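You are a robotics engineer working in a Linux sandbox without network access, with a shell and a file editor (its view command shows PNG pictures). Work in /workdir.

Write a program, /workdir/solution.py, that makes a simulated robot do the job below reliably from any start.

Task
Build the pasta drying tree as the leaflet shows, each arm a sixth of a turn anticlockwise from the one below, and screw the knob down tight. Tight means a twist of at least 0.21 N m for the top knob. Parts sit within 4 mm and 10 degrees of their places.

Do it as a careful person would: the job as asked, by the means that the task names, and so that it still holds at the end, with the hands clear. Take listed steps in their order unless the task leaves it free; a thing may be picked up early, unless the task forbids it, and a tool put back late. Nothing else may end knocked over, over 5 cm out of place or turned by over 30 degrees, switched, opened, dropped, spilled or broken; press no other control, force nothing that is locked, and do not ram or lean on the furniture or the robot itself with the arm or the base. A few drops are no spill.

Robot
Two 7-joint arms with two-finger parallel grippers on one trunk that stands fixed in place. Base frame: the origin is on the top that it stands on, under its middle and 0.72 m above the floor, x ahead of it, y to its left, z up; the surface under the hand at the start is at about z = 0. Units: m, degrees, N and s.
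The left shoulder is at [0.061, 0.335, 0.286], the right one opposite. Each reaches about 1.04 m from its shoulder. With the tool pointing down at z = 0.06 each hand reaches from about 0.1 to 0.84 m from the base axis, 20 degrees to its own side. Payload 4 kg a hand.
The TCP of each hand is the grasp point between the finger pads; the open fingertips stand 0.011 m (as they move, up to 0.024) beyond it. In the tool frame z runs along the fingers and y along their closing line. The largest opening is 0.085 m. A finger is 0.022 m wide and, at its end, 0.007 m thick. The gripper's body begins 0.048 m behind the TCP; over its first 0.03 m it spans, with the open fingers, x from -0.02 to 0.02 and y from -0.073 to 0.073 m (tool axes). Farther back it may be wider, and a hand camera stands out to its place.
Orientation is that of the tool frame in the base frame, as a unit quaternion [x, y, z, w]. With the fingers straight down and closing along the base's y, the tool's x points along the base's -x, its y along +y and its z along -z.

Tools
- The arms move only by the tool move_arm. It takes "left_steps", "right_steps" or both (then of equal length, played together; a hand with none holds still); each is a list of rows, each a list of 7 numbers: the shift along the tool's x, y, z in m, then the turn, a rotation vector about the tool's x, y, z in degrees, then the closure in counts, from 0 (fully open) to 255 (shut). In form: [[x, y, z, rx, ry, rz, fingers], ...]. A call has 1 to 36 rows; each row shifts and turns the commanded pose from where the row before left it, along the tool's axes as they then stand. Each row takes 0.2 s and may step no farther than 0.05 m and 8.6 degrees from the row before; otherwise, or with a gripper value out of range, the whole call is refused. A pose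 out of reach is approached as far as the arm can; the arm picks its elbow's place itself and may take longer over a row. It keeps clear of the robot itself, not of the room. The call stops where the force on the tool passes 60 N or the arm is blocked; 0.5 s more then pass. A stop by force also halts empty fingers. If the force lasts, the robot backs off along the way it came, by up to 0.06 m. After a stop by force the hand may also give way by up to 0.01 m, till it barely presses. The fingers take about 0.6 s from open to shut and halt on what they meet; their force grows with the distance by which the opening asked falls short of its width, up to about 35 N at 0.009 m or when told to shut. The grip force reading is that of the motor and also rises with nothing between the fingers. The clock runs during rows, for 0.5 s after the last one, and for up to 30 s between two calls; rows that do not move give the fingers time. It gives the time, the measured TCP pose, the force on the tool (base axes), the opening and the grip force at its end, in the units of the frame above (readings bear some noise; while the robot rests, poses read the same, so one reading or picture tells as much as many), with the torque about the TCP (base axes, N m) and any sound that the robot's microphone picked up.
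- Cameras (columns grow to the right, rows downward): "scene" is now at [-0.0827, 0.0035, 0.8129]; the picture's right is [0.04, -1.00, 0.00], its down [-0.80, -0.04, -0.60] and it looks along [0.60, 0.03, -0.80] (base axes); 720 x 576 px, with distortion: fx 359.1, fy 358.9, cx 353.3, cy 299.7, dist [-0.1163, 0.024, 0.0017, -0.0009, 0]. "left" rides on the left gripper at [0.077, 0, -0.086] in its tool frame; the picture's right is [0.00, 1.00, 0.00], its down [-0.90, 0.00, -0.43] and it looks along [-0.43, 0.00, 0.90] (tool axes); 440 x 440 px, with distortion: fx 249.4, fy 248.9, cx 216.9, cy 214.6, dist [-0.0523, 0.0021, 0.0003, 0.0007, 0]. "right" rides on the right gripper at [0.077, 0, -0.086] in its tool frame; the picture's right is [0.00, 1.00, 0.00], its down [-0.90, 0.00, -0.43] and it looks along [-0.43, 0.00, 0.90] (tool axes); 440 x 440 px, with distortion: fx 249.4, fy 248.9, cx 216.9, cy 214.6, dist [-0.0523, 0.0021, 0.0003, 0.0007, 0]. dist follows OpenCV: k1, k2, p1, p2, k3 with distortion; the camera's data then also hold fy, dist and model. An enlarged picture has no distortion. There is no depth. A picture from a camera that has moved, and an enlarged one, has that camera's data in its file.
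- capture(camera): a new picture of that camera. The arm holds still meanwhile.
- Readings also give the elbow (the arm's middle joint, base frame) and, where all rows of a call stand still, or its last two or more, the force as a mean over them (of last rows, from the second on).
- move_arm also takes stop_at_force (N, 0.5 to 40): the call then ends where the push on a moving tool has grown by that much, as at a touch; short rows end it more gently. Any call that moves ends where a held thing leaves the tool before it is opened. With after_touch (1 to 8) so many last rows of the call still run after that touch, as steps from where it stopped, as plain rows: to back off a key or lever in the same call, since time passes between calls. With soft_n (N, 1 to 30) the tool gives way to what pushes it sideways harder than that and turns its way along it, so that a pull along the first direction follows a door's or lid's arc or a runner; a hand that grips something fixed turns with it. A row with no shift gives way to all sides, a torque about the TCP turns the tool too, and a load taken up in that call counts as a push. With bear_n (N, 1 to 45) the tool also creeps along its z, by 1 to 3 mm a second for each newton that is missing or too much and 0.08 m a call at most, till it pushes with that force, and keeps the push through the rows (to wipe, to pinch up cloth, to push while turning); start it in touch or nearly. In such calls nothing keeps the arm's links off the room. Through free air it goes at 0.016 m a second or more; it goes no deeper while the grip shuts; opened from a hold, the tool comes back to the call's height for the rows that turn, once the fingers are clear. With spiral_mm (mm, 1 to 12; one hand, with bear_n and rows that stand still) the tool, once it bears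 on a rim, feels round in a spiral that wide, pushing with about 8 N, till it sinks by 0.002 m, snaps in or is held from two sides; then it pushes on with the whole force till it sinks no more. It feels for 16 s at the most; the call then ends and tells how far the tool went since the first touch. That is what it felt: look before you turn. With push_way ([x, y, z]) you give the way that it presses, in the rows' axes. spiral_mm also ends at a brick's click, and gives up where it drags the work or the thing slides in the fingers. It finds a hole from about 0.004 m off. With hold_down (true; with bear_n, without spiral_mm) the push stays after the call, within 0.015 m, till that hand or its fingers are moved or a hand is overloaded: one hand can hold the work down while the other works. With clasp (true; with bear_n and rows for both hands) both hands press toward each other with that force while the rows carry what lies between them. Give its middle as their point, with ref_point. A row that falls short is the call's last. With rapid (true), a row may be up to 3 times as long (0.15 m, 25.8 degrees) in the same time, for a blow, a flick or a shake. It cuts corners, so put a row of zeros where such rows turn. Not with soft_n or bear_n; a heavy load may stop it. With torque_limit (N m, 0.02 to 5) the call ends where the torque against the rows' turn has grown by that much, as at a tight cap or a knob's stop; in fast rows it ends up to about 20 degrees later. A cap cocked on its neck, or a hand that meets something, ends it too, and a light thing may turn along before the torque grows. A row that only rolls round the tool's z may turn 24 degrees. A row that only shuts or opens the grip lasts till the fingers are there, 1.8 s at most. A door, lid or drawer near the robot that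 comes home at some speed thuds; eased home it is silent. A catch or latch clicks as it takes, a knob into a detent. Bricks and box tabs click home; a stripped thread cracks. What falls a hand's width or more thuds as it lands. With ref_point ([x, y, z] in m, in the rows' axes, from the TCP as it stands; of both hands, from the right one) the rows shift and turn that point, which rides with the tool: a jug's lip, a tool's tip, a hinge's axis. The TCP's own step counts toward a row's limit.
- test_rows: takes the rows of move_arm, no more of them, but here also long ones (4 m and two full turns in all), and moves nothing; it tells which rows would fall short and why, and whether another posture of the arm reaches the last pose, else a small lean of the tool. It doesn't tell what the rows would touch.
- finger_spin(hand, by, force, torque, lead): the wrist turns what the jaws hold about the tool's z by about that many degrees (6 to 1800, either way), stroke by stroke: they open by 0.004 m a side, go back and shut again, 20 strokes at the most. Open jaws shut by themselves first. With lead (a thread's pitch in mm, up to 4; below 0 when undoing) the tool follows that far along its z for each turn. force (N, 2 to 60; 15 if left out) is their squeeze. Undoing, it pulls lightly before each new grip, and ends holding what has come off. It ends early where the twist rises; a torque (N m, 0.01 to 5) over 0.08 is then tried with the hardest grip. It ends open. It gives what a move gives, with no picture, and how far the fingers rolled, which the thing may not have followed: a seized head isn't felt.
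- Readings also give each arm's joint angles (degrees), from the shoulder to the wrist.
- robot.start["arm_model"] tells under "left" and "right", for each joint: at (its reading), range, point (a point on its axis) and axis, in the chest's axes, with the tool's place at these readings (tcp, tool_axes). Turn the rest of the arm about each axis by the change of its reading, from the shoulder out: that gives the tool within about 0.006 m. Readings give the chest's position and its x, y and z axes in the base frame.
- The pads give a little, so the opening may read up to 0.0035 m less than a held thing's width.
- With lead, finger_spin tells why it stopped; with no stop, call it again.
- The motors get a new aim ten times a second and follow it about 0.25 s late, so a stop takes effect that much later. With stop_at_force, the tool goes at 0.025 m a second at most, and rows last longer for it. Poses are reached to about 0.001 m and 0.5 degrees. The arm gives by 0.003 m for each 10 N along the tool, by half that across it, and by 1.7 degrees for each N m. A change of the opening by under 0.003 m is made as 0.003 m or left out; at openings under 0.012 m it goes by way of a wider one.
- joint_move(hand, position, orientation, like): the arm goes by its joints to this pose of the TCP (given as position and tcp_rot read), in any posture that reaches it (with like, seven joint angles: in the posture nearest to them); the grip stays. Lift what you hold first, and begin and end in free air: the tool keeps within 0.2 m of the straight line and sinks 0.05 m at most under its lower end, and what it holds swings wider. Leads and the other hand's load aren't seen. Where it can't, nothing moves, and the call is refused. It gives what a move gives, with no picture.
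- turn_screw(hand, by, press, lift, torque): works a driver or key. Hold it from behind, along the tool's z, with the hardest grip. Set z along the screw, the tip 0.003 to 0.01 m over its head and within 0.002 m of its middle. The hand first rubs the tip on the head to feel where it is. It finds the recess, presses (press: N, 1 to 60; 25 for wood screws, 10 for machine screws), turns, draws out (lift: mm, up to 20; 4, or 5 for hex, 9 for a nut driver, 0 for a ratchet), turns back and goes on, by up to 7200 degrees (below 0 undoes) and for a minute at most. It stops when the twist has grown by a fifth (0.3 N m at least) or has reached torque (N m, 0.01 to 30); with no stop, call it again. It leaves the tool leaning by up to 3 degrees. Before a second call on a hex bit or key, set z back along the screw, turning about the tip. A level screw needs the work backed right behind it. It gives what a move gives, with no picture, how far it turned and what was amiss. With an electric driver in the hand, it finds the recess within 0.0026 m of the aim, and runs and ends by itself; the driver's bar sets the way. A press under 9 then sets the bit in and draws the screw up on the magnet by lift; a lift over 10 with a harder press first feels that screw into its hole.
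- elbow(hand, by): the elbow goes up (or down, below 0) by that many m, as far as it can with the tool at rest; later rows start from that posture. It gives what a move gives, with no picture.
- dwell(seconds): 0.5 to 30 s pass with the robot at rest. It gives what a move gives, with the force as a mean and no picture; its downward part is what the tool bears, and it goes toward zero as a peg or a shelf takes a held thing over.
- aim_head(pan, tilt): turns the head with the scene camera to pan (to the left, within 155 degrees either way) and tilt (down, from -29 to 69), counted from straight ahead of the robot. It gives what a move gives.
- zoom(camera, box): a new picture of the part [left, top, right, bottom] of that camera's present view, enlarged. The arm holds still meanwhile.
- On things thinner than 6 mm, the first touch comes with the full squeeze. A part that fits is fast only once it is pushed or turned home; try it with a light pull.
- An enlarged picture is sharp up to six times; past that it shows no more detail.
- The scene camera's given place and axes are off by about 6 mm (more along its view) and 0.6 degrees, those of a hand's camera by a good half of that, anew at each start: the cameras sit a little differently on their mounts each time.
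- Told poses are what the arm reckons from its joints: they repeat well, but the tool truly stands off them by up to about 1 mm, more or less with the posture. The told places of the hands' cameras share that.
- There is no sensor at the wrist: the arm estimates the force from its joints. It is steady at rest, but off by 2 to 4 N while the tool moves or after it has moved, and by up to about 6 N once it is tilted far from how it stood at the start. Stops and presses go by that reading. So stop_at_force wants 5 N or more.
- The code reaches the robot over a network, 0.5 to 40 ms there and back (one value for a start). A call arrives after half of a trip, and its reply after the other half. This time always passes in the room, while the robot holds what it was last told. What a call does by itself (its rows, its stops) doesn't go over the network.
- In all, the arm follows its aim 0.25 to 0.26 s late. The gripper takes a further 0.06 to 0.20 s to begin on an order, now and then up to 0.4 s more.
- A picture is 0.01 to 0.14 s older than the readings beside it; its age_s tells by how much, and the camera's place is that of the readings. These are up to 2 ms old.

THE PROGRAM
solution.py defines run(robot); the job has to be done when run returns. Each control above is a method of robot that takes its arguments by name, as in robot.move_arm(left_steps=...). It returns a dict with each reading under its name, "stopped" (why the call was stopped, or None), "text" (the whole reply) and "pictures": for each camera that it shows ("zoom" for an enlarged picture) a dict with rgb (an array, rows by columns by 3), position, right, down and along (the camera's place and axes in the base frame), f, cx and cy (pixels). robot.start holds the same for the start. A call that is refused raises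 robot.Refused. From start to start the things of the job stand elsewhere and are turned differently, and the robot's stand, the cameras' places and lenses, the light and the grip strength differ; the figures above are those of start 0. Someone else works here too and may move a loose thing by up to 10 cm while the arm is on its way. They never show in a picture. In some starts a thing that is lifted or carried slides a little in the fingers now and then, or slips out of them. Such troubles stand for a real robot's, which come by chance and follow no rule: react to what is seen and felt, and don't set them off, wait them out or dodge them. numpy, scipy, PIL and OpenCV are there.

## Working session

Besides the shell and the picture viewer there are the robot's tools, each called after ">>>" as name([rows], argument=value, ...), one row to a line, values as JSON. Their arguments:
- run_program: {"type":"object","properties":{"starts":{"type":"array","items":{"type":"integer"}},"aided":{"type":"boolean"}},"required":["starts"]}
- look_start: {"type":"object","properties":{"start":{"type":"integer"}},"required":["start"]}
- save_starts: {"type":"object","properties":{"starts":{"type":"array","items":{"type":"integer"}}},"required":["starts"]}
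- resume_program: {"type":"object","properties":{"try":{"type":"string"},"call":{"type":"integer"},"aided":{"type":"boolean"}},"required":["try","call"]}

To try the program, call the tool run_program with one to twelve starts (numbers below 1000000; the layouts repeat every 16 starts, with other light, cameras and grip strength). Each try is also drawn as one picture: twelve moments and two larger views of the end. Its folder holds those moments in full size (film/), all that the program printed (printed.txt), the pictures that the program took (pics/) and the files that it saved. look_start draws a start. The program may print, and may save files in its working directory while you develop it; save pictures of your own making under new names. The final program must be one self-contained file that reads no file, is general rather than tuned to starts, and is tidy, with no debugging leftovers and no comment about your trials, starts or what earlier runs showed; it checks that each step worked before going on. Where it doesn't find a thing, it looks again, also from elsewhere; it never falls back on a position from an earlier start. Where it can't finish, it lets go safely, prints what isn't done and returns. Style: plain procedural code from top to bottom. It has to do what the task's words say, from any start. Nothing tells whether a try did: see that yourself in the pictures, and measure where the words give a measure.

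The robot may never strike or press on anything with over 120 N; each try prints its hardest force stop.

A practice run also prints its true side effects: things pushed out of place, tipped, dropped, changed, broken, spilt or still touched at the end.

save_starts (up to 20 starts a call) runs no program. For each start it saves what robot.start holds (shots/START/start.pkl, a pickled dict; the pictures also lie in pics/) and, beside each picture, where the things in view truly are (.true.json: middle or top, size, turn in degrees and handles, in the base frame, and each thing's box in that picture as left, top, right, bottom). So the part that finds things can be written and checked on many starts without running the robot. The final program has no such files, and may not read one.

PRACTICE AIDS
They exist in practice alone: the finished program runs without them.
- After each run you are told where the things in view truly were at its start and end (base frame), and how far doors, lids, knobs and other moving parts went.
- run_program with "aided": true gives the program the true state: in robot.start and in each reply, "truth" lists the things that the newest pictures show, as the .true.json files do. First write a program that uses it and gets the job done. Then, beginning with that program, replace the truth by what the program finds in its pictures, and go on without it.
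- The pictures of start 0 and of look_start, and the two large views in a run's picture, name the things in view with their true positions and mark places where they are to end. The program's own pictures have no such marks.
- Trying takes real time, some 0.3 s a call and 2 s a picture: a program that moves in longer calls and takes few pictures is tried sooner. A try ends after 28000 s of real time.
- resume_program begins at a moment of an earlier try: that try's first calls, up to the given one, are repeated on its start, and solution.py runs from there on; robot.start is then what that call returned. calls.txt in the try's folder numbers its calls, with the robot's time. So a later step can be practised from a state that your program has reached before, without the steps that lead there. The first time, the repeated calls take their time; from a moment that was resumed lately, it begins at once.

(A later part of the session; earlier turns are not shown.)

```bash
cd /workdir && cat src/a_base.py src/h_top.py src/d_plan.py
```

```text
"""Builds the pasta drying tree: column, spindle, six arms with spacer rings between them, knob.

Poses are 4 x 4 matrices in the base frame. Lengths are in m and angles in degrees, but for the
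outlines of parts and hands, which are in mm. A part's z is its axis, upward in the finished tree;
its x points to a corner of its hexagon, which on a drying arm is the way of the rod.
"""
import itertools

import cv2
import numpy as np
from numpy.linalg import inv, norm
from scipy.optimize import least_squares
from scipy.sparse.csgraph import dijkstra
from scipy.spatial.distance import cdist
from scipy.spatial.transform import Rotation

X, Y, Z = np.eye(3)
HANDS = ("left", "right")
OTHER = {"left": "right", "right": "left"}

now = {}      # the robot and its latest readings
arms = {}     # for each hand: its arm's geometry, its camera, its grip and what it holds
world = {}    # the mats, the leaflet, the foot, the loose parts and the parts built in
dice = np.random.default_rng(0)


class Setback(Exception):
    """A step did not work and has to be tried afresh."""


# ---------------------------------------------------------------- geometry

def unit(v):
    return v / np.maximum(norm(v, axis=-1, keepdims=True), 1e-12)


def wrap(angle, period=360):
    return (angle + period / 2) % period - period / 2


def grid(*values):
    """All combinations of the values, as one flat array for each."""
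    return [v.ravel() for v in np.meshgrid(*values, indexing="ij")]


def pose(rotation=np.eye(3), place=(0, 0, 0)):
    rotation, place = np.asarray(rotation, float), np.asarray(place, float)
    T = np.zeros(np.broadcast_shapes(rotation.shape[:-2], place.shape[:-1]) + (4, 4))
    T[..., :3, :3], T[..., :3, 3], T[..., 3, 3] = rotation, place, 1
    return T


def shift(x=0.0, y=0.0, z=0.0):
    return pose(place=np.stack(np.broadcast_arrays(x, y, z), -1))


def turn(axis, angle):
    a = np.radians(np.asarray(angle, float))[..., None, None]
    K = np.cross(np.eye(3), axis)
    return pose(np.eye(3) + np.sin(a) * K + (1 - np.cos(a)) * (K @ K))


def nudge(x):
    """The pose for a shift x[:3] and a rotation vector x[3:] in radians."""
    return pose(Rotation.from_rotvec(x[3:]).as_matrix(), x[:3])


def carry(T, points):
    return points @ np.swapaxes(T[..., :3, :3], -1, -2) + T[..., None, :3, 3]


def heading(T):
    return np.degrees(np.arctan2(T[..., 1, 0], T[..., 0, 0]))


def apart(A, B):
    """The distance and the angle between two poses."""
    angle = np.degrees(Rotation.from_matrix(A[:3, :3].T @ B[:3, :3]).magnitude())
    return norm(A[:3, 3] - B[:3, 3]), angle


def upright(place, angle):
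    return pose(place=place) @ turn(Z, angle)


def pointing(azimuth, tilt):
    """The tool tilted from straight down toward an azimuth; at a positive tilt its camera is on top."""
    return turn(Z, azimuth) @ turn(Y, -np.asarray(tilt, float)) @ turn(X, 180)


# ---------------------------------------------------------------- the knob

def spin_knob(hand, by, torque):
    """Turns the knob with the fingers, clockwise by that many degrees; tells whether the torque was reached."""
    reply = note(now["robot"].finger_spin(hand=hand, by=by, force=15, torque=torque, lead=1 if by > 0 else -1))
    arms[hand].update(aim=None, asked=opening(hand), load=None)
    return "rose to the torque" in (reply["stopped"] or "")


def see_knob(hand):
    """The knob's pose on the spindle, as a hand over it sees it."""
    found = look_on_tree(hand, "knob", world["built"][-1]["pose"], np.array([0, 0.003, 0.006]))
    if found is None:
        confirm_last()
        raise Setback("the knob can't be made out from above")
    return found


def grip_knob():
    """Takes hold of the knob on the spindle from above; tells with which hand."""
    knob, grip = world["built"][-1], GRIPS["knob"][0]
    tools = knob["pose"] @ grips(grip, knob["pose"])[0][:len(ALL_ROUND)]
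    hand, path = send_a_hand(paths_of(tools @ ABOVE_KNOB, tools), OPEN, obstacles(knob), 0.001)
    found = upright(see_knob(hand)[:3, 3], heading(knob["pose"]))
    set_fingers(hand, grip[0] + SLACKS[0])
    close_on(hand, "knob", found, grip, found @ inv(knob["pose"]) @ path[1])
    return hand


def leave_knob(hand):
    arms[hand]["load"] = None
    set_fingers(hand, OPEN)
    glide(hand, tool(hand) @ ABOVE_KNOB, step=0.02)


def screw_knob():
    """Screws the knob down till the twist is well over what is asked, and sees that it is down."""
    cocked = False
    for _ in range(3):
        hand = next((h for h in HANDS if arms[h]["load"]), None) or grip_knob()
        if cocked:
            spin_knob(hand, -540, 0.4)
        tight = any(spin_knob(hand, 1080, 0.25) for _ in range(4))
        if tight:
            spin_knob(hand, 90, 0.31)
        leave_knob(hand)
        cocked = tight and see_knob(hand)[2, 3] - world["built"][-1]["pose"][2, 3] > 0.003
        if tight and not cocked:
            world["tight"] = True
            return
    raise Setback("the knob does not screw down tight")


def arm_offsets():
    """How far each drying arm that shows from above is turned from its place."""
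    view = whole_view(hover(world["built"][-1]["pose"][:3, 3], 0.13))
    offsets = []
    for part in world["built"][3:-1:2]:
        guesses = part["pose"] @ turn(Z, np.arange(-15, 16, 1.5))
        T, score = search(view, SHAPES["arm"][2:], guesses, 0.002, (0.001, 0.002, 0.5, 10))
        if score > 0.5 and unhidden(view, carry(T, np.outer([0.06, 0.11, 0.16], X))).all():
            offsets.append(wrap(heading(T) - heading(part["pose"])))
    return offsets


def true_up():
    """Tightening takes up the play of the hexagons; this turns the tree back to the middle of it."""
    for _ in range(3):
        offsets = arm_offsets()
        off = (max(offsets) + min(offsets)) / 2 if len(offsets) > 1 else 0
        if not 2.5 < abs(off) < 15:
            return
        hand = grip_knob()
        rows = [[0, 0, 0, 0, 0, float(off) / 8, counts(SHUT)]] * 8
        note(now["robot"].move_arm(**{hand + "_steps": rows}, torque_limit=0.1))
        arms[hand]["aim"] = None
        leave_knob(hand)


# ---------------------------------------------------------------- the job

def get_bearings():
    """Calibrates the hands' cameras and finds the layout, from other places if need be."""
    for tries_left in range(3, -1, -1):
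        try:
            for hand in HANDS:
                calibrate(hand)
            return find_layout()
        except Setback:
            if not tries_left:
                raise
            for hand, outward in zip(HANDS, (0.07, -0.07)):
                glide(hand, shift(y=outward, z=0.03) @ tool(hand) @ turn(Z, 25))


def find_tree():
    """Finds out whether the foot still stands where it did."""
    place = world["built"][0]["pose"][:3, 3]
    if len(world["built"]) == 1:
        world["built"].clear()
        return doubt(place)
    view = whole_view(hover(place * [1, 1, 0], 0.45))
    colour, marks, yaws, least = LOOKS[0][:4]
    for vote, mark in scan([view], colour, marks, yaws, place, 0.15, 0.0025, robot_balls())[:1]:
        if vote > least and norm(mark[:2, 3] - place[:2]) > 0.008:
            move_tree(shift(*(mark[:2, 3] - place[:2])))


def take_stock():
    """Finds out what the hands still hold, and where all the other parts are."""
    for hand in HANDS:
        if arms[hand]["load"]:
            set_fingers(hand, SHUT)
            arms[hand]["load"]["gap"] = opening(hand)
            if not holds(hand):
                arms[hand]["load"] = None
                doubt(tool(hand)[:3, 3])
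        get_clear(hand)
    if world.pop("tree in doubt", False):
        find_tree()
    survey()
    if not world["built"]:
        raise Setback("the foot is not to be found")


def empty_hands():
    for hand in HANDS:
        if arms[hand]["load"] and holds(hand):
            put_down(hand)


def persist(step):
    """Tries a step till it works, taking stock after each setback."""
    for setbacks in range(9):
        world["setbacks"] = setbacks
        try:
            if setbacks or not world["built"]:
                take_stock()
            if setbacks in (4, 7):
                empty_hands()
                survey()
            return step()
        except Setback as setback:
            print(f"Setback: {setback}.")
            last = setback
    raise last


def clear_away():
    """Lays down what the hands hold and takes them away from the tree."""
    for hand in HANDS:
        try:
            get_clear(hand)
            if arms[hand]["load"]:
                put_down(hand)
            if world["built"]:
                tree = np.vstack([bulk(part["kind"], part["pose"]) for part in world["built"]])
                make_way(hand, tree + [0, 0, 0, 0.04])
        except Setback as setback:
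            print(f"The {hand} hand stays where it is: {setback}.")


def run(robot):
    now["robot"] = robot
    note(robot.start)
    learn_arms(robot.start)
    world.update(loose=[], built=[], misses=[], doubts=[], setbacks=0, tight=False)
    try:
        get_bearings()
        while not world["tight"]:
            persist(add_next_part if len(world["built"]) <= len(STEPS) else screw_knob)
        persist(true_up)
        print("The tree is built and its knob is tight.")
    except Setback as setback:
        left = [kind for kind, _ in STEPS[max(len(world["built"]) - 1, 0):]]
        print(f"Not done, because {setback}. Still to fit: {', '.join(left) or 'nothing'}. "
              f"The knob is {'' if world['tight'] else 'not '}tight.")
    if "fixed" in world:
        clear_away()
# ---------------------------------------------------------------- keeping clear

MAT_HALF = np.array([0.14, 0.13])
MAT_TOP = 0.008
FOOT_TOP = 0.0255
CRADLES = np.array([(x, y, 0.018) for xs, ys in (((0.019, -0.038), (-0.113, -0.078)), ((0.049, -0.064), (-0.036, -0.016)))
                    for x in xs for y in ys])    # the posts on the left mat that hold column and spindle
SPINDLE_BEDS = np.array([(0.049, -0.026, 0.016), (-0.064, -0.026, 0.016)])
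SWIVELS, FLIPS = grid(np.arange(-75.0, 76, 15), [1, -1])


def support(points, inset=-0.002):
    """The height of what a thing would lie on at these points: table, mat or foot."""
    height = np.zeros(points.shape[:-1])
    for T in world["mats"]:
        height[(MAT_HALF - abs((points - T[:3, 3]) @ T[:3, :2])).min(-1) > inset] = MAT_TOP
    for bed in carry(world["mats"][0], SPINDLE_BEDS):
        height[norm(points[..., :2] - bed[:2], axis=-1) < 0.008] = bed[2]
    for foot in world["built"][:1]:
        height[norm(points[..., :2] - foot["pose"][:2, 3], axis=-1) < 0.08 - inset] = FOOT_TOP
    return height


def ground(points):
    """The height to stay above, with room for furniture behind and beside the work."""
    off = points - world["middle"]
    return np.where((off[..., 0] < -0.54) | (abs(off[..., 1]) > 0.67), 0.25, support(points))


def obstacles(without=None):
    """All that stands on the table, as balls."""
    parts = [bulk(p["kind"], p["pose"]) for p in world["loose"] + world["built"] if p is not without]
    return np.vstack([world["fixed"], balls(carry(world["mats"][0], CRADLES), 0.007)] + parts)


def body_of(hand):
    """An arm as it stands now, with what it holds, as balls."""
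    found, load = [arm_balls(hand, joints(hand), opening(hand))], arms[hand]["load"]
    if load:
        found.append(bulk(load["kind"], tool(hand) @ load["held"]))
    return np.vstack(found)


def load_of(hand):
    load = arms[hand]["load"]
    return bulk(load["kind"], load["held"]) if load else None


def hand_room(T, gap, things, load=None):
    """The free room round the hand, and round its load, at each of the tool poses T."""
    middle, half, radius = hand_boxes(gap)
    probes = hand_balls(gap, 1.0)
    if load is not None:
        probes = np.vstack([probes, load])
    points = carry(T, probes[:, :3])
    room = (points[..., 2] - probes[:, 3] - ground(points)).min(-1)
    for i, local in enumerate(carry(inv(T), things[:, :3])):
        near = norm(local + 0.1 * Z, axis=1) < 0.27 + things[:, 3]
        if room[i] > 0 and near.any():
            local, size = local[near], things[near, 3:]
            out = np.maximum(abs(local[:, None] - middle) - half, 0)
            room[i] = min(room[i], (np.sqrt((out * out).sum(2)) - radius - size).min())
            if load is not None:
                room[i] = min(room[i], (cdist(local, load[:, :3]) - load[:, 3] - size).min())
    return room


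def link_room(hand, places, things):
    """The free room round upper arm and forearm."""
    points = link_points(places)[..., 2:, :]
    room = (points[..., 2] - LINK_RADII[2:] - np.maximum(ground(points), 0.045)).min(-1)
    own = norm(things[:, :2] - arms[hand]["points"][0, :2], axis=1) < 0.002
    tall = things[(things[:, 2] + things[:, 3] > 0.045) & ~own]
    gaps = (cdist(points.reshape(-1, 3), tall[:, :3]) - tall[:, 3]).min(1).reshape(points.shape[:-1])
    return np.minimum(room, (gaps - LINK_RADII[2:]).min(-1))


def paths_of(*poses):
    return np.stack(np.broadcast_arrays(*poses), -3).reshape(-1, len(poses), 4, 4)


def postures(hand, paths):
    """Joint angles for each path of tool poses in each posture, and how awkward they are."""
    q = inverse(hand, paths[:, None], SWIVELS[:, None], FLIPS[:, None])
    least = spare(hand, q).min(-1)
    straight = abs(q[..., 5]).min(-1)
    jump = abs(np.diff(q, axis=2)).max(axis=(2, 3), initial=0)
    cost = (np.maximum(28 - least, 0) / 8) ** 2 + (np.maximum(25 - straight, 0) / 8) ** 2 + (SWIVELS / 40) ** 2
    return q, np.where((least > 2) & (straight > 6) & (jump < 50), cost, np.inf)


def options(hand, paths, gap, things, margin, load=None, start=None):
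    """For each path, the best posture in which the arm keeps clear, and its cost (inf for none).

    The hand has to keep a margin at each pose of the path; the way from start adds to the cost.
    After setbacks the costs are stirred, so that the same plan is not made again.
    """
    q, cost = postures(hand, paths)
    cost += dice.uniform(0, world["setbacks"] / 2, (len(paths), 1)) + dice.uniform(0, world["setbacks"] / 4, cost.shape[1])
    if start is not None:
        cost = cost + abs(q[:, :, 0] - start).max(-1) / 70
    for i in np.flatnonzero(np.isfinite(cost).any(1)):
        if (hand_room(paths[i], gap, things, load) < margin).any():
            cost[i] = np.inf
            continue
        some = np.flatnonzero(np.isfinite(cost[i]))
        room = link_room(hand, forward(hand, q[i, some])[1], things).min(1)
        cost[i, some] += np.where(room > 0.01, np.maximum(0.05 - room, 0) * 60, np.inf)
    best = cost.argmin(1)
    rows = np.arange(len(paths))
    return q[rows, best], cost[rows, best]


def exact(hand, q, T):
    """The joint angles near q that put the tool at T."""
    def error(x):
        miss = inv(T) @ forward(hand, x)[0]
        return np.concatenate([miss[:3, 3], 0.2 * Rotation.from_matrix(miss[:3, :3]).as_rotvec(), 2e-5 * (x - q)])
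    return least_squares(error, q, max_nfev=8).x


def sweep(a, b):
    """At most how far any bit of an arm moves between joint angles a and b."""
    return np.radians(abs(b - a) @ [0.8, 0.8, 0.6, 0.6, 0.4, 0.4, 0.15])


def arm_room(hand, q, things):
    """The free room round an arm and its load at each of the joint angles q."""
    T, places = forward(hand, q)
    return np.minimum(link_room(hand, places, things) + 0.01, hand_room(T, opening(hand), things, load_of(hand)))


def exposure(places):
    """How badly a part would fall from these places: from high up, near the table's edges, or near the leaflet."""
    off, local = places - world["middle"], (places - world["leaflet"][:3, 3]) @ world["leaflet"][:3, :2]
    from_leaflet = np.maximum(local[..., 0] - 0.0965, abs(local[..., 1]) - 0.21)
    return (10 * np.maximum(off[..., 2] - 0.1, 0) + 20 * np.maximum(off[..., 0] + 0.02, 0)
            + 20 * np.maximum(abs(off[..., 1]) - 0.45, 0) + 12 * np.clip(0.1 - from_leaflet, 0, 0.15))


def effort(hand, a, b):
    """What it costs to go from joint angles a to b: the time it takes, and more for a load that is exposed."""
    time = 0.6 + abs(b - a).max(-1) / 25 + norm(b - a, axis=-1) / 100
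    if not arms[hand]["load"]:
        return time
    return time * (4 + np.mean([exposure(forward(hand, a + s * (b - a))[0][..., :3, 3]) ** 2 for s in (0.15, 0.5, 0.85)], 0))


def stepping_stones(hand, ends, spread, count=50):
    """Random joint angles between two ends, half of them with the tool near the straight way."""
    share = dice.uniform(size=(count, 1))
    q = ends[0] + share * (ends[1] - ends[0]) + dice.normal(size=(count, 7)) * dice.uniform(0, spread, (count, 1))
    T, (first, last) = forward(hand, q)[0], forward(hand, ends)[0][:, :3, 3]
    T[:, :3, 3] = first + share * (last - first) + dice.uniform([-0.15, -0.1, 0], [0.05, 0.1, spread / 110], (count, 3))
    near = inverse(hand, T[:, None], SWIVELS, FLIPS)
    unlike = norm(near - q[:, None], axis=2) + 1000 * (spare(hand, near) < 5)
    q = np.vstack([q, near[np.arange(count), unlike.argmin(1)]])
    return q[spare(hand, q) > 5]


def find_way(hand, goal, things):
    """Joint angles to pass on the cheapest clear way to goal over random stepping stones; None if there is none."""
    stops = ends = np.array([joints(hand), goal])
    end_room, verdicts = arm_room(hand, ends, things), {}

    def clear(i, j):
        if (i, j) not in verdicts:
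            share = np.linspace(0, 1, int(sweep(stops[i], stops[j]) / 0.02) + 4)
            q = stops[i] + np.outer(share - 0.12 * np.sin(2 * np.pi * share), stops[j] - stops[i])    # finest at the ends
            margin = np.minimum((end_room - 0.003 + 0.03 * sweep(q[:, None], ends)).min(1), 0.02)
            verdicts[i, j] = all((arm_room(hand, q[k::4], things) >= margin[k::4]).all() for k in (1, 3, 2, 0))
        return verdicts[i, j]

    if end_room[1] < -0.002:
        return None
    if not arms[hand]["load"] and clear(0, 1):
        return list(ends)
    for spread in (25, 45, 70):
        stones = stepping_stones(hand, ends, spread)
        stops = np.vstack([stops, stones[arm_room(hand, stones, things) > 0.025]])
        cost = effort(hand, stops[:, None], stops)
        for _ in range(len(verdicts) + 4 * spread):
            total, onward = dijkstra(cost, indices=1, return_predecessors=True)
            if not np.isfinite(total[0]):
                break
            way = [0]
            while way[-1] != 1:
                way.append(onward[way[-1]])
            blocked = next((leg for leg in zip(way, way[1:]) if not clear(*leg)), None)
            if not blocked:
                return list(stops[way])
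            cost[blocked] = cost[blocked[::-1]] = np.inf
            cost[[i for i in blocked if i > 1]] *= 1.15
    return None


# ---------------------------------------------------------------- moving

def counts(gap):
    return float(np.clip(255 * (1 - gap / OPEN), 0, 255))


def set_fingers(hand, gap):
    arms[hand]["asked"] = gap
    note(now["robot"].move_arm(**{hand + "_steps": [[0] * 6 + [counts(gap)]]}))


def glide(hand, goal, step=0.04, **how):
    """Moves the tool straight to goal; tells why the move was stopped, if it was.

    The rows start from the pose last commanded, which the arm holds only to about a millimetre.
    """
    start, aim = tool(hand), arms[hand]["aim"]
    if aim is not None and apart(aim, start)[0] < 0.002:
        miss = inv(aim) @ start
        start = aim @ nudge(0.3 * np.concatenate([miss[:3, 3], Rotation.from_matrix(miss[:3, :3]).as_rotvec()]))
    R, way = start[:3, :3], goal[:3, 3] - start[:3, 3]
    spin = Rotation.from_matrix(R.T @ goal[:3, :3]).as_rotvec()
    count = int(np.clip(np.ceil(max(norm(way) / step, np.degrees(norm(spin)) / 7)), 1, 36))
    rows = []
    for _ in range(count):
        rows.append([*(R.T @ way / count).tolist(), *np.degrees(spin / count).tolist(), counts(arms[hand]["asked"])])
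        R = R @ Rotation.from_rotvec(spin / count).as_matrix()
    stopped = note(now["robot"].move_arm(**{hand + "_steps": rows}, **how))["stopped"]
    arms[hand]["aim"] = None if stopped else goal
    return stopped


def settle(hand, goal):
    """Moves the tool to goal through free air, and once more if it misses it."""
    for _ in range(3):
        stopped = glide(hand, goal)
        if stopped:
            raise Setback(f"a move was stopped ({stopped})")
        distance, angle = apart(tool(hand), goal)
        if distance < 0.001 and angle < 0.7:
            break


def swing(hand, a, b):
    """Goes from joint angles a to b, in pieces so short that the robot's own way is the one planned."""
    T = forward(hand, np.linspace(a, b, 9))[0]
    places = T[:, :3, 3]
    bulge = norm(places - np.linspace(places[0], places[-1], 9), axis=1).max()
    sinking = min(places[0, 2], places[-1, 2]) - places[:, 2].min()
    tipping = np.degrees(norm(np.diff(T[:, 2, :3], axis=0), axis=1).sum())
    if bulge < 0.06 and sinking < 0.03 and tipping < (50 if arms[hand]["load"] else 100):
        arms[hand]["aim"] = None
        try:
            reply = note(now["robot"].joint_move(hand=hand, position=places[-1].tolist(), like=b.tolist(),
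                                                 orientation=Rotation.from_matrix(T[-1, :3, :3]).as_quat().tolist()))
        except now["robot"].Refused as refusal:
            if abs(b - a).max() < 10:
                raise Setback(f"a move was refused ({refusal})")
        else:
            if reply["stopped"]:
                raise Setback(f"a move was stopped ({reply['stopped']})")
            return
    swing(hand, a, (a + b) / 2)
    swing(hand, (a + b) / 2, b)


def make_way(hand, keep_out):
    """Moves a hand aside if its arm is near any of the balls keep_out."""
    def room(q):
        body = arm_balls(hand, q, opening(hand))[3:]
        return (cdist(body[:, :3], keep_out[:, :3]) - body[:, 3:] - keep_out[:, 3]).min()

    if room(joints(hand)) > 0.04:
        return
    shoulder, loaded = arms[hand]["points"][1], bool(arms[hand]["load"])
    bearing, reach, height, azimuth = grid(np.sign(shoulder[1]) * np.arange(-20, 81, 20), [0.36, 0.48],
                                           [0.16, 0.26] if loaded else [0.26, 0.4], [0, 90, 180, 270])
    places = turn(Z, bearing)[:, :3, 0] * reach[:, None] + shoulder * [1, 1, 0] + height[:, None] * Z
    paths = paths_of(pose(place=places) @ pointing(azimuth, 0))
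    things = np.vstack([obstacles(), body_of(OTHER[hand])])
    q, cost = options(hand, paths, opening(hand), things, 0.04, load_of(hand), joints(hand))
    cost += 3 * loaded * exposure(places)
    for i in np.argsort(cost)[:np.isfinite(cost).sum()]:
        way = find_way(hand, q[i, 0], things) if room(q[i, 0]) > 0.06 else None
        if way:
            for a, b in zip(way, way[1:]):
                swing(hand, a, b)
            return


def travel(hand, goal, q, meeting=False):
    """Brings the tool to goal; q holds the joint angles there and on the path that is to follow.

    The other arm makes way, unless the hands are to meet.
    """
    target = exact(hand, q[0], goal)
    if not meeting:
        way = find_way(hand, target, obstacles()) or [target]
        swept = [x for a, b in zip(way, way[1:]) for x in np.linspace(a, b, 6)] + list(q)
        keep_out = [arm_balls(hand, x, opening(hand))[3:] for x in swept]
        load = arms[hand]["load"]
        if load:
            keep_out += [bulk(load["kind"], forward(hand, x)[0] @ load["held"]) for x in swept]
        make_way(OTHER[hand], np.vstack(keep_out))
    way = find_way(hand, target, np.vstack([obstacles(), body_of(OTHER[hand])]))
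    if not way:
        raise Setback("no clear way for the arm")
    for a, b in zip(way, way[1:]):
        swing(hand, a, b)


def send_a_hand(paths, gap, things, margin, extra=0.0):
    """Sends the empty hand that does best on one of the paths to its first pose; gives that hand and path."""
    best = (np.inf,)
    for hand in HANDS:
        if not arms[hand]["load"]:
            q, cost = options(hand, paths, gap, things, margin, start=joints(hand))
            cost += extra
            if cost.min() < best[0]:
                best = (cost.min(), hand, paths[cost.argmin()], q[cost.argmin()])
    if not np.isfinite(best[0]):
        raise Setback("no free hand gets to the place")
    _, hand, path, q = best
    set_fingers(hand, gap)
    travel(hand, path[0], q)
    return hand, path


def get_clear(hand, near=0.015):
    """Draws a hand up or back if it is near anything and that gives it more room."""
    things = np.vstack([obstacles(), body_of(OTHER[hand])])

    def room(poses):
        return hand_room(poses, opening(hand), things, load_of(hand))

    T, steps = tool(hand), np.linspace(0.015, 0.075, 5)
    here = room(T[None])[0]
    if here < near:
        way = max([shift(z=steps) @ T, T @ shift(z=-steps)], key=lambda poses: np.minimum(room(poses), near).sum())
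        if here < 0.002 or room(way).min() > 0.002:
            glide(hand, way[-1], step=0.015)
```

```bash
cd /workdir && cat src/b_shapes.py src/e_vision.py; cat src/dev.py src/dev2.py src/dev3.py rep.py off.py
```

```text
# ---------------------------------------------------------------- the shapes of the parts

def lathe(profile, sides=60, at=np.eye(4)):
    """A round or hexagonal surface from (radius, height) pairs; a profile that runs down is a hole.

    The first and the last stretch of the profile only give the faces that adjoin the surface.
    Each sample of its edges has a point, a direction and the normals of the two faces there.
    """
    r, z = np.array(profile, float).T / 1000
    half = np.pi / sides
    a = np.arange(sides) * 2 * half
    to_corner = np.stack([np.cos(a), np.sin(a), 0 * a], 1) / (np.cos(half) if sides == 6 else 1)
    to_face = np.stack([np.cos(a + half), np.sin(a + half), 0 * a], 1)
    corner = r[:, None, None] * to_corner + z[:, None, None] * Z
    normal = unit(np.diff(z)[:, None, None] * to_face - np.diff(r)[:, None, None] * Z)
    lines = [(corner[i], np.roll(corner[i], -1, 0), normal[i - 1], normal[i]) for i in range(1, len(r) - 1)]
    lines += [(corner[i], corner[i + 1], np.roll(normal[i], 1, 0), normal[i])
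              for i in range(1, len(r) - 2) if z[i] != z[i + 1]]
    samples = []
    for p, q, one, two in lines:
        length = norm(q[0] - p[0])
        count = max(1, round(length / (0.0012 if length < 0.03 else 0.0024)))
        samples += [np.stack([p + (k + 0.5) / count * (q - p), unit(q - p), one, two]) for k in range(count)]
    edges = np.concatenate(samples, 1) @ at[:3, :3].T
    edges[0] += at[:3, 3]
    hole = z[-1] < z[0]
    order = slice(-2, 0, -1) if hole else slice(1, -1)
    return dict(edges=edges, r=r[order], z=z[order], sides=sides, back=inv(at), hole=hole)


def wires(lines, pitch):
    """A shape of straight edges that always show, from the ends of each."""
    samples = []
    for p, q in np.array(lines, float):
        points = np.linspace(p, q, int(norm(q - p) / pitch) + 2) / 1000
        samples.append(np.stack(np.broadcast_arrays(points, unit(q - p), Z, -Z)))
    return [dict(edges=np.concatenate(samples, 1), r=[0], z=[0], sides=0, back=np.eye(4), hole=False)]


def hex_hole(radius, top, bottom, through=False):
    return lathe([(radius + 1, top), (radius, top), (radius, bottom), (radius + 1 if through else 0, bottom)], 6)


def hex_peg(radius):
    return dict(lathe([(0, -26), (radius - 1.3, -26), (radius, -23), (radius, 0), (radius + 1, 0)], 6), peg=True)


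def spindle_shaft(start):
    return lathe([(6, start - 1), (6, start), (6, 158.3), (2.8, 166), (0, 166)], 6)


THREAD = lathe([(0, 166), (2.85, 166), (2.85, 174), (2.1, 175), (0, 175)], 18)
KNOB_CAP = [(11 + 5 * np.cos(a), 33 + 5 * np.sin(a)) for a in np.radians(np.arange(0, 91, 18))]
SHAPES = {
    "mat": wires([[(x, -115, 7), (x, 115, 7)] for x in (-140, 140)] + [[(-125, y, 7), (125, y, 7)] for y in (-130, 130)], 3),
    "leaflet": wires([[(96.5, -210, 2), (96.5, 210, 2)]] + [[(96.5, y, 2), (-55, y, 265)] for y in (-210, 210)], 4),
    "foot": [lathe([(20, -27.5), (19, -27.5), (19, -0.8), (18.2, 0), (0, 0)]), hex_hole(8.25, 0, -27)],
    "column": [lathe([(0, 0), (15, 0), (15, 114.2), (14.2, 115), (0, 115)]), hex_peg(8), hex_hole(6.25, 115, 88)],
    "spindle": [lathe([(0, 0), (13, 0), (13, 4), (0, 4)]), hex_peg(6), spindle_shaft(4), THREAD],
    "tip": [spindle_shaft(145), THREAD],
    "arm": [lathe([(0, -7), (13.2, -7), (14, -6.2), (14, 6.2), (13.2, 7), (0, 7)]), hex_hole(6.35, 7, -7, True),
            lathe([(5, 12), (5, 13), (5, 147.5), (6.8, 149), (6.8, 157.5), (6.4, 158.9), (5.5, 159.7), (4.3, 160),
                   (0, 160)], 30, turn(Y, 90))],
    "ring": [lathe([(0, -7), (12.5, -7), (12.5, 7), (0, 7)]), lathe([(9, 7), (8.5, 7), (8.5, -7), (9, -7)], 48)],
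    "knob": [lathe([(0, 0), (12.5, 0), (12.5, 24), (16, 24)] + KNOB_CAP + [(0, 38)]),
             lathe([(0, 20), (7.7, 20), (7.7, 0), (9, 0)], 48)],
}
WIDTH = {"column": 0.030, "spindle": 0.012, "arm": 0.028, "ring": 0.025, "knob": 0.032}
SOCKET_TOP = 0.053    # the height of the foot's socket, where the column's shoulder rests
STEPS = ([("column", 0.0), ("spindle", 0.115)]
         + [("ring" if k % 2 else "arm", 0.126 + 0.014 * k) for k in range(11)]
         + [("knob", 0.273)])    # the leaflet's order, with each part's height over the socket


def inside(shape, points):
    solid = np.zeros(points.shape[:-1], bool)
    for s in shape:
        x, y, z = np.moveaxis(carry(s["back"], points), -1, 0)
        r = np.maximum(abs(y), abs(y) / 2 + 0.866 * abs(x)) if s["sides"] == 6 else np.hypot(x, y)
        skin = -1e-4 if s["hole"] else 1e-4
        within = (r < np.interp(z, s["z"], s["r"]) - skin) & (z > s["z"][0] + skin) & (z < s["z"][-1] - skin)
        solid = solid & ~within if s["hole"] else solid | within
    return solid


def balls(points, radius):
    points = np.reshape(points, (-1, 3))
    return np.column_stack([points, np.broadcast_to(radius, len(points))])


def chain(start, end, radius, pitch):
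    count = int(norm(np.subtract(end, start)) / pitch) + 2
    return balls(np.linspace(start, end, count), radius)


def hoop(radius, height, thickness, count):
    a = np.arange(count) * 2 * np.pi / count
    return balls(np.stack([radius * np.cos(a), radius * np.sin(a), height + 0 * a], 1), thickness)


BULK = {    # each part as balls (x, y, z, radius), for keeping clear of it
    "foot": np.vstack([hoop(0.068, -0.041, 0.0135, 32), hoop(0.008, -0.01, 0.013, 6)]),
    "column": np.vstack([chain(0.008 * Z, 0.107 * Z, 0.016, 0.012), chain(-0.02 * Z, 0 * Z, 0.009, 0.01)]),
    "spindle": np.vstack([chain(-0.021 * Z, 0.169 * Z, 0.0072, 0.007), hoop(0.009, 0.002, 0.0045, 8)]),
    "arm": np.vstack([hoop(0.007, 0, 0.008, 6), chain(0.018 * X, 0.154 * X, 0.0065, 0.009)]),
    "ring": hoop(0.006, 0, 0.0078, 8),
    "knob": np.vstack([chain(0.009 * Z, 0.02 * Z, 0.0135, 0.01), hoop(0.008, 0.031, 0.0088, 8)]),
}


def bulk(kind, T):
    return balls(carry(T, BULK[kind][:, :3]), BULK[kind][:, 3])


# ---------------------------------------------------------------- pictures

def sample(image, pixels, outside=0):
    return cv2.remap(image, pixels.astype(np.float32), None, cv2.INTER_LINEAR, borderValue=(outside,) * 3)


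def with_gradients(view):
    smooth = cv2.GaussianBlur(view["rgb"].astype(np.float32), (0, 0), 1.1)
    gradient = [cv2.Sobel(smooth, cv2.CV_32F, *d, scale=1 / 8) for d in ((1, 0), (0, 1))]
    return dict(view, smooth=smooth, gradient=gradient, edges={})


def make_view(picture, hand=None):
    """A picture with its gradients, its camera's corrected pose and the hands that may hide things."""
    axes = np.array([picture["right"], picture["down"], picture["along"]]).T
    told = pose(Rotation.from_matrix(axes).as_matrix(), picture["position"])
    return with_gradients(dict(rgb=picture["rgb"], hand=hand, told=told, pose=told @ arms[hand]["mount"] if hand else told,
                               f=picture["f"], centre=np.array([picture["cx"], picture["cy"]]),
                               hands=[(tool(h), opening(h)) for h in HANDS]))


def halved(view):
    """A view at half its size, in which faint and soft edges stand out better."""
    rgb = cv2.resize(view["rgb"], None, fx=0.5, fy=0.5, interpolation=cv2.INTER_AREA)
    return with_gradients(dict(view, rgb=rgb, f=view["f"] / 2, centre=view["centre"] / 2 - 0.25))


def project(view, points):
    c = carry(inv(view["pose"]), points)
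    return c[..., :2] / np.maximum(c[..., 2:], 1e-3) * view["f"] + view["centre"]


def zoom(camera, box):
    picture = note(now["robot"].zoom(camera=camera, box=[int(v) for v in box]))["pictures"]["zoom"]
    return make_view(picture, camera if camera in HANDS else None)


def close_up(hand, point, radius):
    """An enlarged picture from a hand's camera of all within radius of a point."""
    lens = now["robot"].start["pictures"][hand]
    size = lens["rgb"].shape[0]
    c = carry(inv(tool(hand) @ CAMERA @ arms[hand]["mount"]), point[None])[0]
    slope = c[:2] / max(c[2], 0.02)
    middle = slope * (1 + lens["dist"][0] * min(slope @ slope, 2)) * lens["f"] + [lens["cx"], lens["cy"]]
    half = np.clip(lens["f"] * radius / max(c[2], 0.02), size / 12, size / 2 - 1)
    middle = np.clip(middle, half, size - half)
    return zoom(hand, [*(middle - half), *(middle + half)])


def unhidden(view, points):
    """Which points are inside the picture and not behind a hand."""
    pixels = project(view, points)
    seen = ((pixels > 3) & (pixels < np.array(view["rgb"].shape[1::-1]) - 4)).all(1)
    for T, gap in view["hands"]:
        middle, half, radius = (v[:10] for v in hand_boxes(gap))
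        eye = carry(inv(T), view["pose"][None, :3, 3])[0]
        ray = (carry(inv(T), points) - eye)[:, None] + 1e-9
        size = half + radius[:, None] + 0.0007
        one, two = (middle - size - eye) / ray, (middle + size - eye) / ray
        enter, leave = np.minimum(one, two).max(2), np.maximum(one, two).min(2)
        seen &= ~((enter < leave) & (enter < 1) & (enter > 0.1)).any(1)
    return seen


# ---------------------------------------------------------------- fitting shapes to edges

def outline(view, shape, T, most=500):
    """Points and directions, in the part's frame, of the edges that a view shows of a shape at T."""
    eye = (inv(T) @ view["pose"])[:3, 3]
    points, ways, one, two = np.concatenate([s["edges"] for s in shape], 1)
    sight = eye - points
    front, also = np.einsum("ij,ij->i", sight, one) > 0, np.einsum("ij,ij->i", sight, two) > 0
    keep = np.flatnonzero((front != also) | (front & (np.einsum("ij,ij->i", one, two) < 0.92)))
    keep = keep[unhidden(view, carry(T, points[keep]))]
    keep = keep[np.linspace(0, len(keep) - 1, min(len(keep), most)).astype(int)]
    rays = points[keep, None] + unit(sight[keep])[:, None] * np.linspace(0.018, 0.22, 20)[:, None] ** 2
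    keep = keep[~inside(shape, rays).any(1)]
    return points[keep], ways[keep]


def edge_normals(view, T, points, ways):
    pixels = project(view, carry(T, points))
    return pixels, unit(project(view, carry(T, points + 1e-4 * ways)) - pixels)[:, ::-1] * [1, -1]


def nearest_edges(view, pixels, normals, reach):
    """How far across each model edge the likeliest edge of the picture lies, and how clear it is."""
    steps = np.arange(-np.ceil(2 * reach) - 2, np.ceil(2 * reach) + 3)
    gx, gy = (sample(g, pixels[:, None] + steps[:, None] * normals[:, None]) for g in view["gradient"])
    nx, ny = normals.T[:, :, None, None]
    across = norm(gx * nx + gy * ny, axis=2)
    clean = np.maximum(across - norm(gx * ny - gy * nx, axis=2), 0)[:, 1:-1]
    before, here, after = across[:, :-2], across[:, 1:-1], across[:, 2:]
    strength = np.where((here > before) & (here >= after), clean ** 2 / (clean ** 2 + 2.0 ** 2), 0)
    offset = steps[1:-1] + 0.5 * (before - after) / np.minimum(before - 2 * here + after, -1e-6)
    best = (strength * np.exp(-0.5 * (steps[1:-1] / reach) ** 2)).argmax(1)
    rows = np.arange(len(pixels))
    return offset[rows, best] * (strength[rows, best] > 0), strength[rows, best]


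def fit(views, shape, T, give, prior=None, reach=4.0, resting=()):
    """Refines a pose until the shape's edges lie on the pictures' edges; gives it with a score up to 1.

    give: how far the pose may stray from prior, across and along its axis (m), in tilt and spin (degrees).
    resting: points of the part that keep their height.
    """
    prior = T if prior is None else prior
    across, along, tilt, spin = give
    stiffness = np.diag(1 / np.array([across, across, along, *np.radians([tilt, tilt, spin])]) ** 2)
    for point in resting:
        lift = np.concatenate([prior[2, :3], np.cross(point, prior[2, :3])]) / 0.0002
        stiffness += np.outer(lift, lift)
    score = 0.0
    for width in [*np.geomspace(reach, 1.2, 6), 1.2, 1.2]:
        off = inv(prior) @ T
        H = stiffness.copy()
        g = -stiffness @ np.concatenate([off[:3, 3], Rotation.from_matrix(off[:3, :3]).as_rotvec()])
        hits = []
        for view in views:
            points, ways = outline(view, shape, T)
            if len(points) < 12:
                continue
            pixels, normals = edge_normals(view, T, points, ways)
            offset, strength = nearest_edges(view, pixels, normals, width)
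            M = inv(view["pose"]) @ T
            c = carry(M, points)
            slope = np.column_stack([normals, -(normals * c[:, :2]).sum(1) / c[:, 2]]) * view["f"] / c[:, 2:]
            slope = slope @ M[:3, :3]
            J = np.hstack([slope, np.cross(points, slope)])
            weight = strength / (1 + (2 * offset / width) ** 2) / width ** 2
            H += J.T @ (J * weight[:, None])
            g += J.T @ (weight * offset)
            hits.append(strength * np.exp(-0.5 * offset ** 2))
        if not hits:
            return T, 0.0
        T = T @ nudge(np.linalg.solve(H, g))
        score = np.concatenate(hits).mean()
    return T, score


def edge_maps(view, scale):
    """How clear an edge of each of eight directions is at each pixel of the picture made smaller."""
    if scale not in view["edges"]:
        small = cv2.resize(view["rgb"].astype(np.float32), None, fx=1 / scale, fy=1 / scale, interpolation=cv2.INTER_AREA)
        small = cv2.GaussianBlur(small, (0, 0), 0.8)
        gx, gy = (cv2.Sobel(small, cv2.CV_32F, *d, scale=1 / 8) for d in ((1, 0), (0, 1)))
        across = np.array([norm(gx * np.cos(a) + gy * np.sin(a), axis=2) for a in np.arange(8) * np.pi / 8])
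        clean = np.maximum(across - 1.5 * np.roll(across, 4, 0), 0)
        view["edges"][scale] = np.array([cv2.GaussianBlur(c / (c + 4), (0, 0), 0.7) for c in clean], np.float32)
    return view["edges"][scale]


def slide(view, shape, guesses, radius, grain):
    """Slides each guessed pose across a view by up to radius; gives them best first, and their grain in pixels."""
    depth = carry(inv(view["pose"]), guesses[:1, :3, 3])[0, 2]
    scale = int(np.clip(round(grain * view["f"] / max(depth, 0.02)), 1, 4))
    maps = edge_maps(view, scale)
    span = int(min(radius * view["f"] / max(depth, 0.02) / scale, 120)) + 1
    maps = np.pad(maps, ((0, 0), (span, span), (span, span)))
    ranked = []
    for T in guesses:
        points, ways = outline(view, shape, T, 220)
        if len(points) < 12:
            continue
        pixels, normals = edge_normals(view, T, points, ways)
        bins = np.round(np.arctan2(normals[:, 1], normals[:, 0]) * 8 / np.pi).astype(int) % 8
        votes = np.zeros((2 * span + 1, 2 * span + 1), np.float32)
        for b, (u, v) in zip(bins, ((pixels + 0.5) / scale).astype(int)):
            votes += maps[b, v:v + 2 * span + 1, u:u + 2 * span + 1]
        v, u = np.unravel_index(votes.argmax(), votes.shape)
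        distance = carry(inv(view["pose"]) @ T, points)[:, 2].mean()
        way = view["pose"][:3, :2] @ [u - span, v - span] * scale * distance / view["f"]
        ranked.append((votes.max() / (len(points) + 10), pose(place=way) @ T))
    return [T for _, T in sorted(ranked, key=lambda r: -r[0])], scale


def search(view, shape, guesses, radius, give):
    """The best fit of a shape within radius of any of the guessed poses, with its score."""
    poses, scale = slide(view, shape, guesses, radius, 0.0005)
    fits = [fit([view], shape, T, give, reach=1.5 + scale) for T in poses[:4]]
    return max(fits, key=lambda f: f[1], default=(guesses[0], 0.0))


# ======== development aids
import pickle, time, copy, os
np.set_printoptions(precision=4, suppress=True, linewidth=200, legacy='1.25')
LOG = []; STATES = {}; CALLS = []
class Proxy:
    def __init__(s, robot, first=0):
        s.robot = robot; s.start = robot.start; s.Refused = robot.Refused; now['calls'] = first
    def __getattr__(s, name):
        def call(**k):
            STATES[now['calls']] = pickle.dumps((world, arms, s.start if not STATES else None))
            try: r = getattr(s.robot, name)(**k)
            except s.Refused as e:
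                trace('refused', name, str(e)[:100]); CALLS.append((None, name, k, str(e))); raise
            now['calls'] += 1
            if r.get('truth'): now['truth'] = r['truth']
            CALLS.append((now['calls'], name, k, {a: b for a, b in r.items() if a != 'pictures'}))
            for l in r.get('text', '').split('\n'):
                if any(w in l.lower() for w in ('sound', 'thud', 'heard', 'click', 'crack', 'microphone')): trace('SOUND', l[:150], [x for x in r if 'sound' in x])
            if r.get('stopped') and 'as much as was asked' not in r['stopped']: trace('STOP', name, r['stopped'][:150])
            return r
        return call
def resume(robot):
    """Restores the state of an earlier try if this run was resumed from one."""
    if robot.start['time'] < 0.2 or not os.path.exists('/workdir/resume.txt'): return None
    run, call = open('/workdir/resume.txt').read().split()
    S = pickle.load(open(f'/workdir/runs/{run}/states.pkl', 'rb'))
    w, a, _ = pickle.loads(S[int(call)]); world.update(w); arms.update(a)
    p = Proxy(robot, int(call)); p.start = pickle.loads(S[min(S)])[2]
    now['robot'] = p; note(robot.start)
    if 'readings' not in now: now['readings'] = p.move_arm(left_steps=[[0] * 6 + [counts(arms['left']['asked'])]])
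    return p
_zoom = zoom
def zoom(camera, box):
    v = _zoom(camera, box); v['id'] = len(LOG)
    LOG.append({k: v[k] for k in ('rgb', 'hand', 'told', 'pose', 'f', 'centre', 'hands')}); LOG[-1].update(fits=[], time=now['readings']['time'], truth=now.get('truth'), call=now.get('calls'))
    return v
def kind_of(shape):
    return next((k for k, s in SHAPES.items() if s is shape), None)
_search = search
def search(v, shape, guesses, radius, give):
    T, s = _search(v, shape, guesses, radius, give)
    if 'id' in v: LOG[v['id']]['fits'].append(dict(kind=kind_of(shape), T=T, score=s, guesses=guesses, radius=radius, give=give))
    return T, s
def say(hand, tag=''):
    r = now['readings']
    extra = [l for l in r['text'].split('\n') if l and not l.startswith(('left_', 'right_', 'chest', 'head', 'time', 'left joints', 'right joints'))]
    print(f"  [{now.get('calls')}] {r['time']}", tag, hand, r[hand + '_position'], 'F', r[hand + '_force'], 'M', r[hand + '_torque'], 'gap', r[hand + '_finger_gap'], r['stopped'] or '', extra or '')
def lean(T): return np.degrees(np.arccos(np.clip(T[..., 2, 2], -1, 1)))
def show(T):
    return '%s lean %.1f head %.1f' % ((T[:3, 3] * 1000).round(1), lean(T), heading(T))
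def save():
    pickle.dump(LOG, open('log.pkl', 'wb')); pickle.dump(STATES, open('states.pkl', 'wb')); pickle.dump(CALLS, open('calls.pkl', 'wb'))

# ======== development wrappers
import traceback
def trace(*a): TRACE.write(' '.join(str(x) for x in (f"[{now.get('calls')} {now['readings']['time']:.0f}]",)+a)+'\n'); TRACE.flush()
TRACE=open('trace.txt','w')
def wrapfn(name,after):
    f=globals()[name]
    def g(*a,**k):
        try: r=f(*a,**k)
        except Setback as e:
            if not getattr(e,'told',0): trace('!!',name,e); e.told=1
            raise
        try: t=after(r,*a,**k)
        except Exception as e: t=None if name=='travel' else 'wrapper failed %r'%e
        if t: trace(name,t)
        return r
    globals()[name]=g
def _ident(r,view,c,radius):
    LOG[view['id']]['fits'].append(dict(kind=r[1],T=r[2],score=r[0])); LOG[view['id']].update(cands=c,radius=radius,mats=list(world['mats']),built=copy.deepcopy(world['built']),wood=world['wood'])
    return '#%d %.2f %s %s'%(view['id'],r[0],r[1],show(r[2]) if r[1] else '')
wrapfn('identify',_ident)
wrapfn('hover',lambda r,spot,*a,**k:'%s %s'%(r,spot.round(2)))
wrapfn('close_on',lambda r,h,k,p,g,t:'%s %s grip %d gap %.4f toolz %s F %s'%(h,k,[x is g for x in GRIPS[k]].index(True),opening(h),t[:3,2].round(2),now['readings'][h+'_force']))
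wrapfn('check_load',lambda r,h,v=None:'#%d %s %.2f %s'%(len(LOG)-1,h,r,show(inv(arms[h]['load']['held']))))
wrapfn('sight_seat',lambda r,h,k,g:'#%d %s tip %.2f moved %s aim %.1f'%(len(LOG)-1,k,LOG[-1]['fits'][0]['score'],show(inv(g)@r[0]),heading(r[1])-heading(r[0])))
wrapfn('lower',lambda r,h,a:'%s rest %.1f gap %.4f F %s %s'%(h,r*1000,opening(h),now['readings'][h+'_force'],(now['readings']['stopped'] or '')[:60]))
wrapfn('look_on_tree',lambda r,h,k,a,hs:'#%d %s %.2f %s'%(len(LOG)-1,k,max(f['score'] for f in LOG[-1]['fits']),None if r is None else show(inv(a)@r)))
wrapfn('spin_knob',lambda r,h,by,tq:'%s %s %s'%(by,tq,[l for l in now['readings']['text'].split('\n') if l.startswith(('fingers','stopped','strokes'))]))
wrapfn('arm_offsets',lambda r:'#%d %s'%(len(LOG)-1,np.round(r,1)))
wrapfn('add_next_part',lambda r:'=== %d %s cpu %d'%(len(world['built'])-1,world['built'][-1]['kind'],time.process_time()))
for n in ('put_down','confirm_last','find_tree','hand_over','survey'): wrapfn(n,lambda r,*a:'done')
for n in ('pick','travel','fit_part','screw_knob','settle'): wrapfn(n,lambda r,*a:None)
_run=run
def run(robot):
    try:
        if resume(robot):
            try:
                world.update(tight=world.get('tight',False)); take_stock()
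                while not world['tight']: persist(add_next_part if len(world['built'])<=len(STEPS) else screw_knob)
                persist(true_up)
            except Setback as e: print('Not done',e)
            clear_away()
        else: _run(Proxy(robot))
    except Exception: print(traceback.format_exc()[-900:])
    finally: save()

# ======== fault injection
import random
FAULT=dict(drops=0)
_swing=swing
def swing(hand,a,b):
    _swing(hand,a,b)
    rnd=FAULT['rnd']; load=arms[hand]['load']
    if load and not arms[OTHER[hand]]['load'] and load['kind']!='column' and FAULT['drops']<6 and rnd.random()<{'arm':.07,'ring':.1,'spindle':.15,'knob':.2}[load['kind']]:
        FAULT['drops']+=1; trace('INJECT drop',load['kind'],(tool(hand)[:3,3]-world['middle']).round(2))
        set_fingers(hand,opening(hand)+.012); set_fingers(hand,SHUT)
        raise Setback('injected slip')
_add=add_next_part
def add_next_part():
    rnd=FAULT['rnd']; n=len(world['built'])
    if n in FAULT['moves']:
        FAULT['moves'].remove(n); a=rnd.uniform(0,6.28); d=rnd.uniform(.04,.08) if n==1 else rnd.uniform(.025,.04)
        move_tree(shift(d*np.cos(a),d*np.sin(a))); trace('INJECT tree',n,round(d*np.cos(a),3),round(d*np.sin(a),3))
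    return _add()
_run3=run
def run(robot):
    rnd=FAULT['rnd']=random.Random(int(robot.start['pictures']['scene']['rgb'].sum()))
    FAULT['moves']=[1]+([rnd.choice([2,3,4,5,8,9])] if rnd.random()<.6 else [])
    _run3(robot)
def rep(f,a,b,n=1):
    p='/workdir/src/'+f; s=open(p).read(); assert s.count(a)>=1,(f,a); assert n!=1 or s.count(a)==1,('many',f,a); open(p,'w').write(s.replace(a,b))
def repdef(f,name,new):
    import re
    p='/workdir/src/'+f; s=open(p).read(); m=re.search(r'^def %s\(.*?(?=^\S|\Z)'%name,s,re.S|re.M); assert m,name
    old=m.group(0); tail=old[len(old.rstrip('\n')):]
    open(p,'w').write(s[:m.start()]+new.strip('\n')+tail+s[m.end():])
# offline helpers
import pickle,json,glob,sys,types
def load(*extra):
    return ''.join(open('/workdir/src/'+f).read() for f in ('a_base.py','b_shapes.py','c_kin.py','d_plan.py','e_vision.py','f_find.py')+extra)
def start_of(n): return pickle.load(open(f'/workdir/shots/{n}/start.pkl','rb'))
def at_call(g,run,call):
    """restore program state into namespace g just before call+1"""
    C=pickle.load(open(f'/workdir/runs/{run}/calls.pkl','rb')); S=pickle.load(open(f'/workdir/runs/{run}/states.pkl','rb'))
    st=pickle.loads(S[min(S)])[2]; w,a,_=pickle.loads(S[call]); g['world'].clear(); g['world'].update(w); g['arms'].update(a)
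    r=[c[3] for c in C if c[0] and c[0]<=call and 'left_position' in c[3]]
    g['now']['readings']=r[-1] if r else st
    g['now']['robot']=types.SimpleNamespace(start=st)
    return C,st
def calls(run,a,b,hand=None):
    for c in pickle.load(open(f'/workdir/runs/{run}/calls.pkl','rb')):
        if c[0] and a<=c[0]<=b:
            h=hand or c[2].get('hand') or c[2].get('camera') or ('left' if 'left_steps' in c[2] else 'right')
            r=c[3]; print(c[0],c[1],h,r.get('time',''),r.get(h+'_position',''),r.get(h+'_finger_gap',''),r.get(h+'_force',''),(r.get('stopped') or '')[:70])
```

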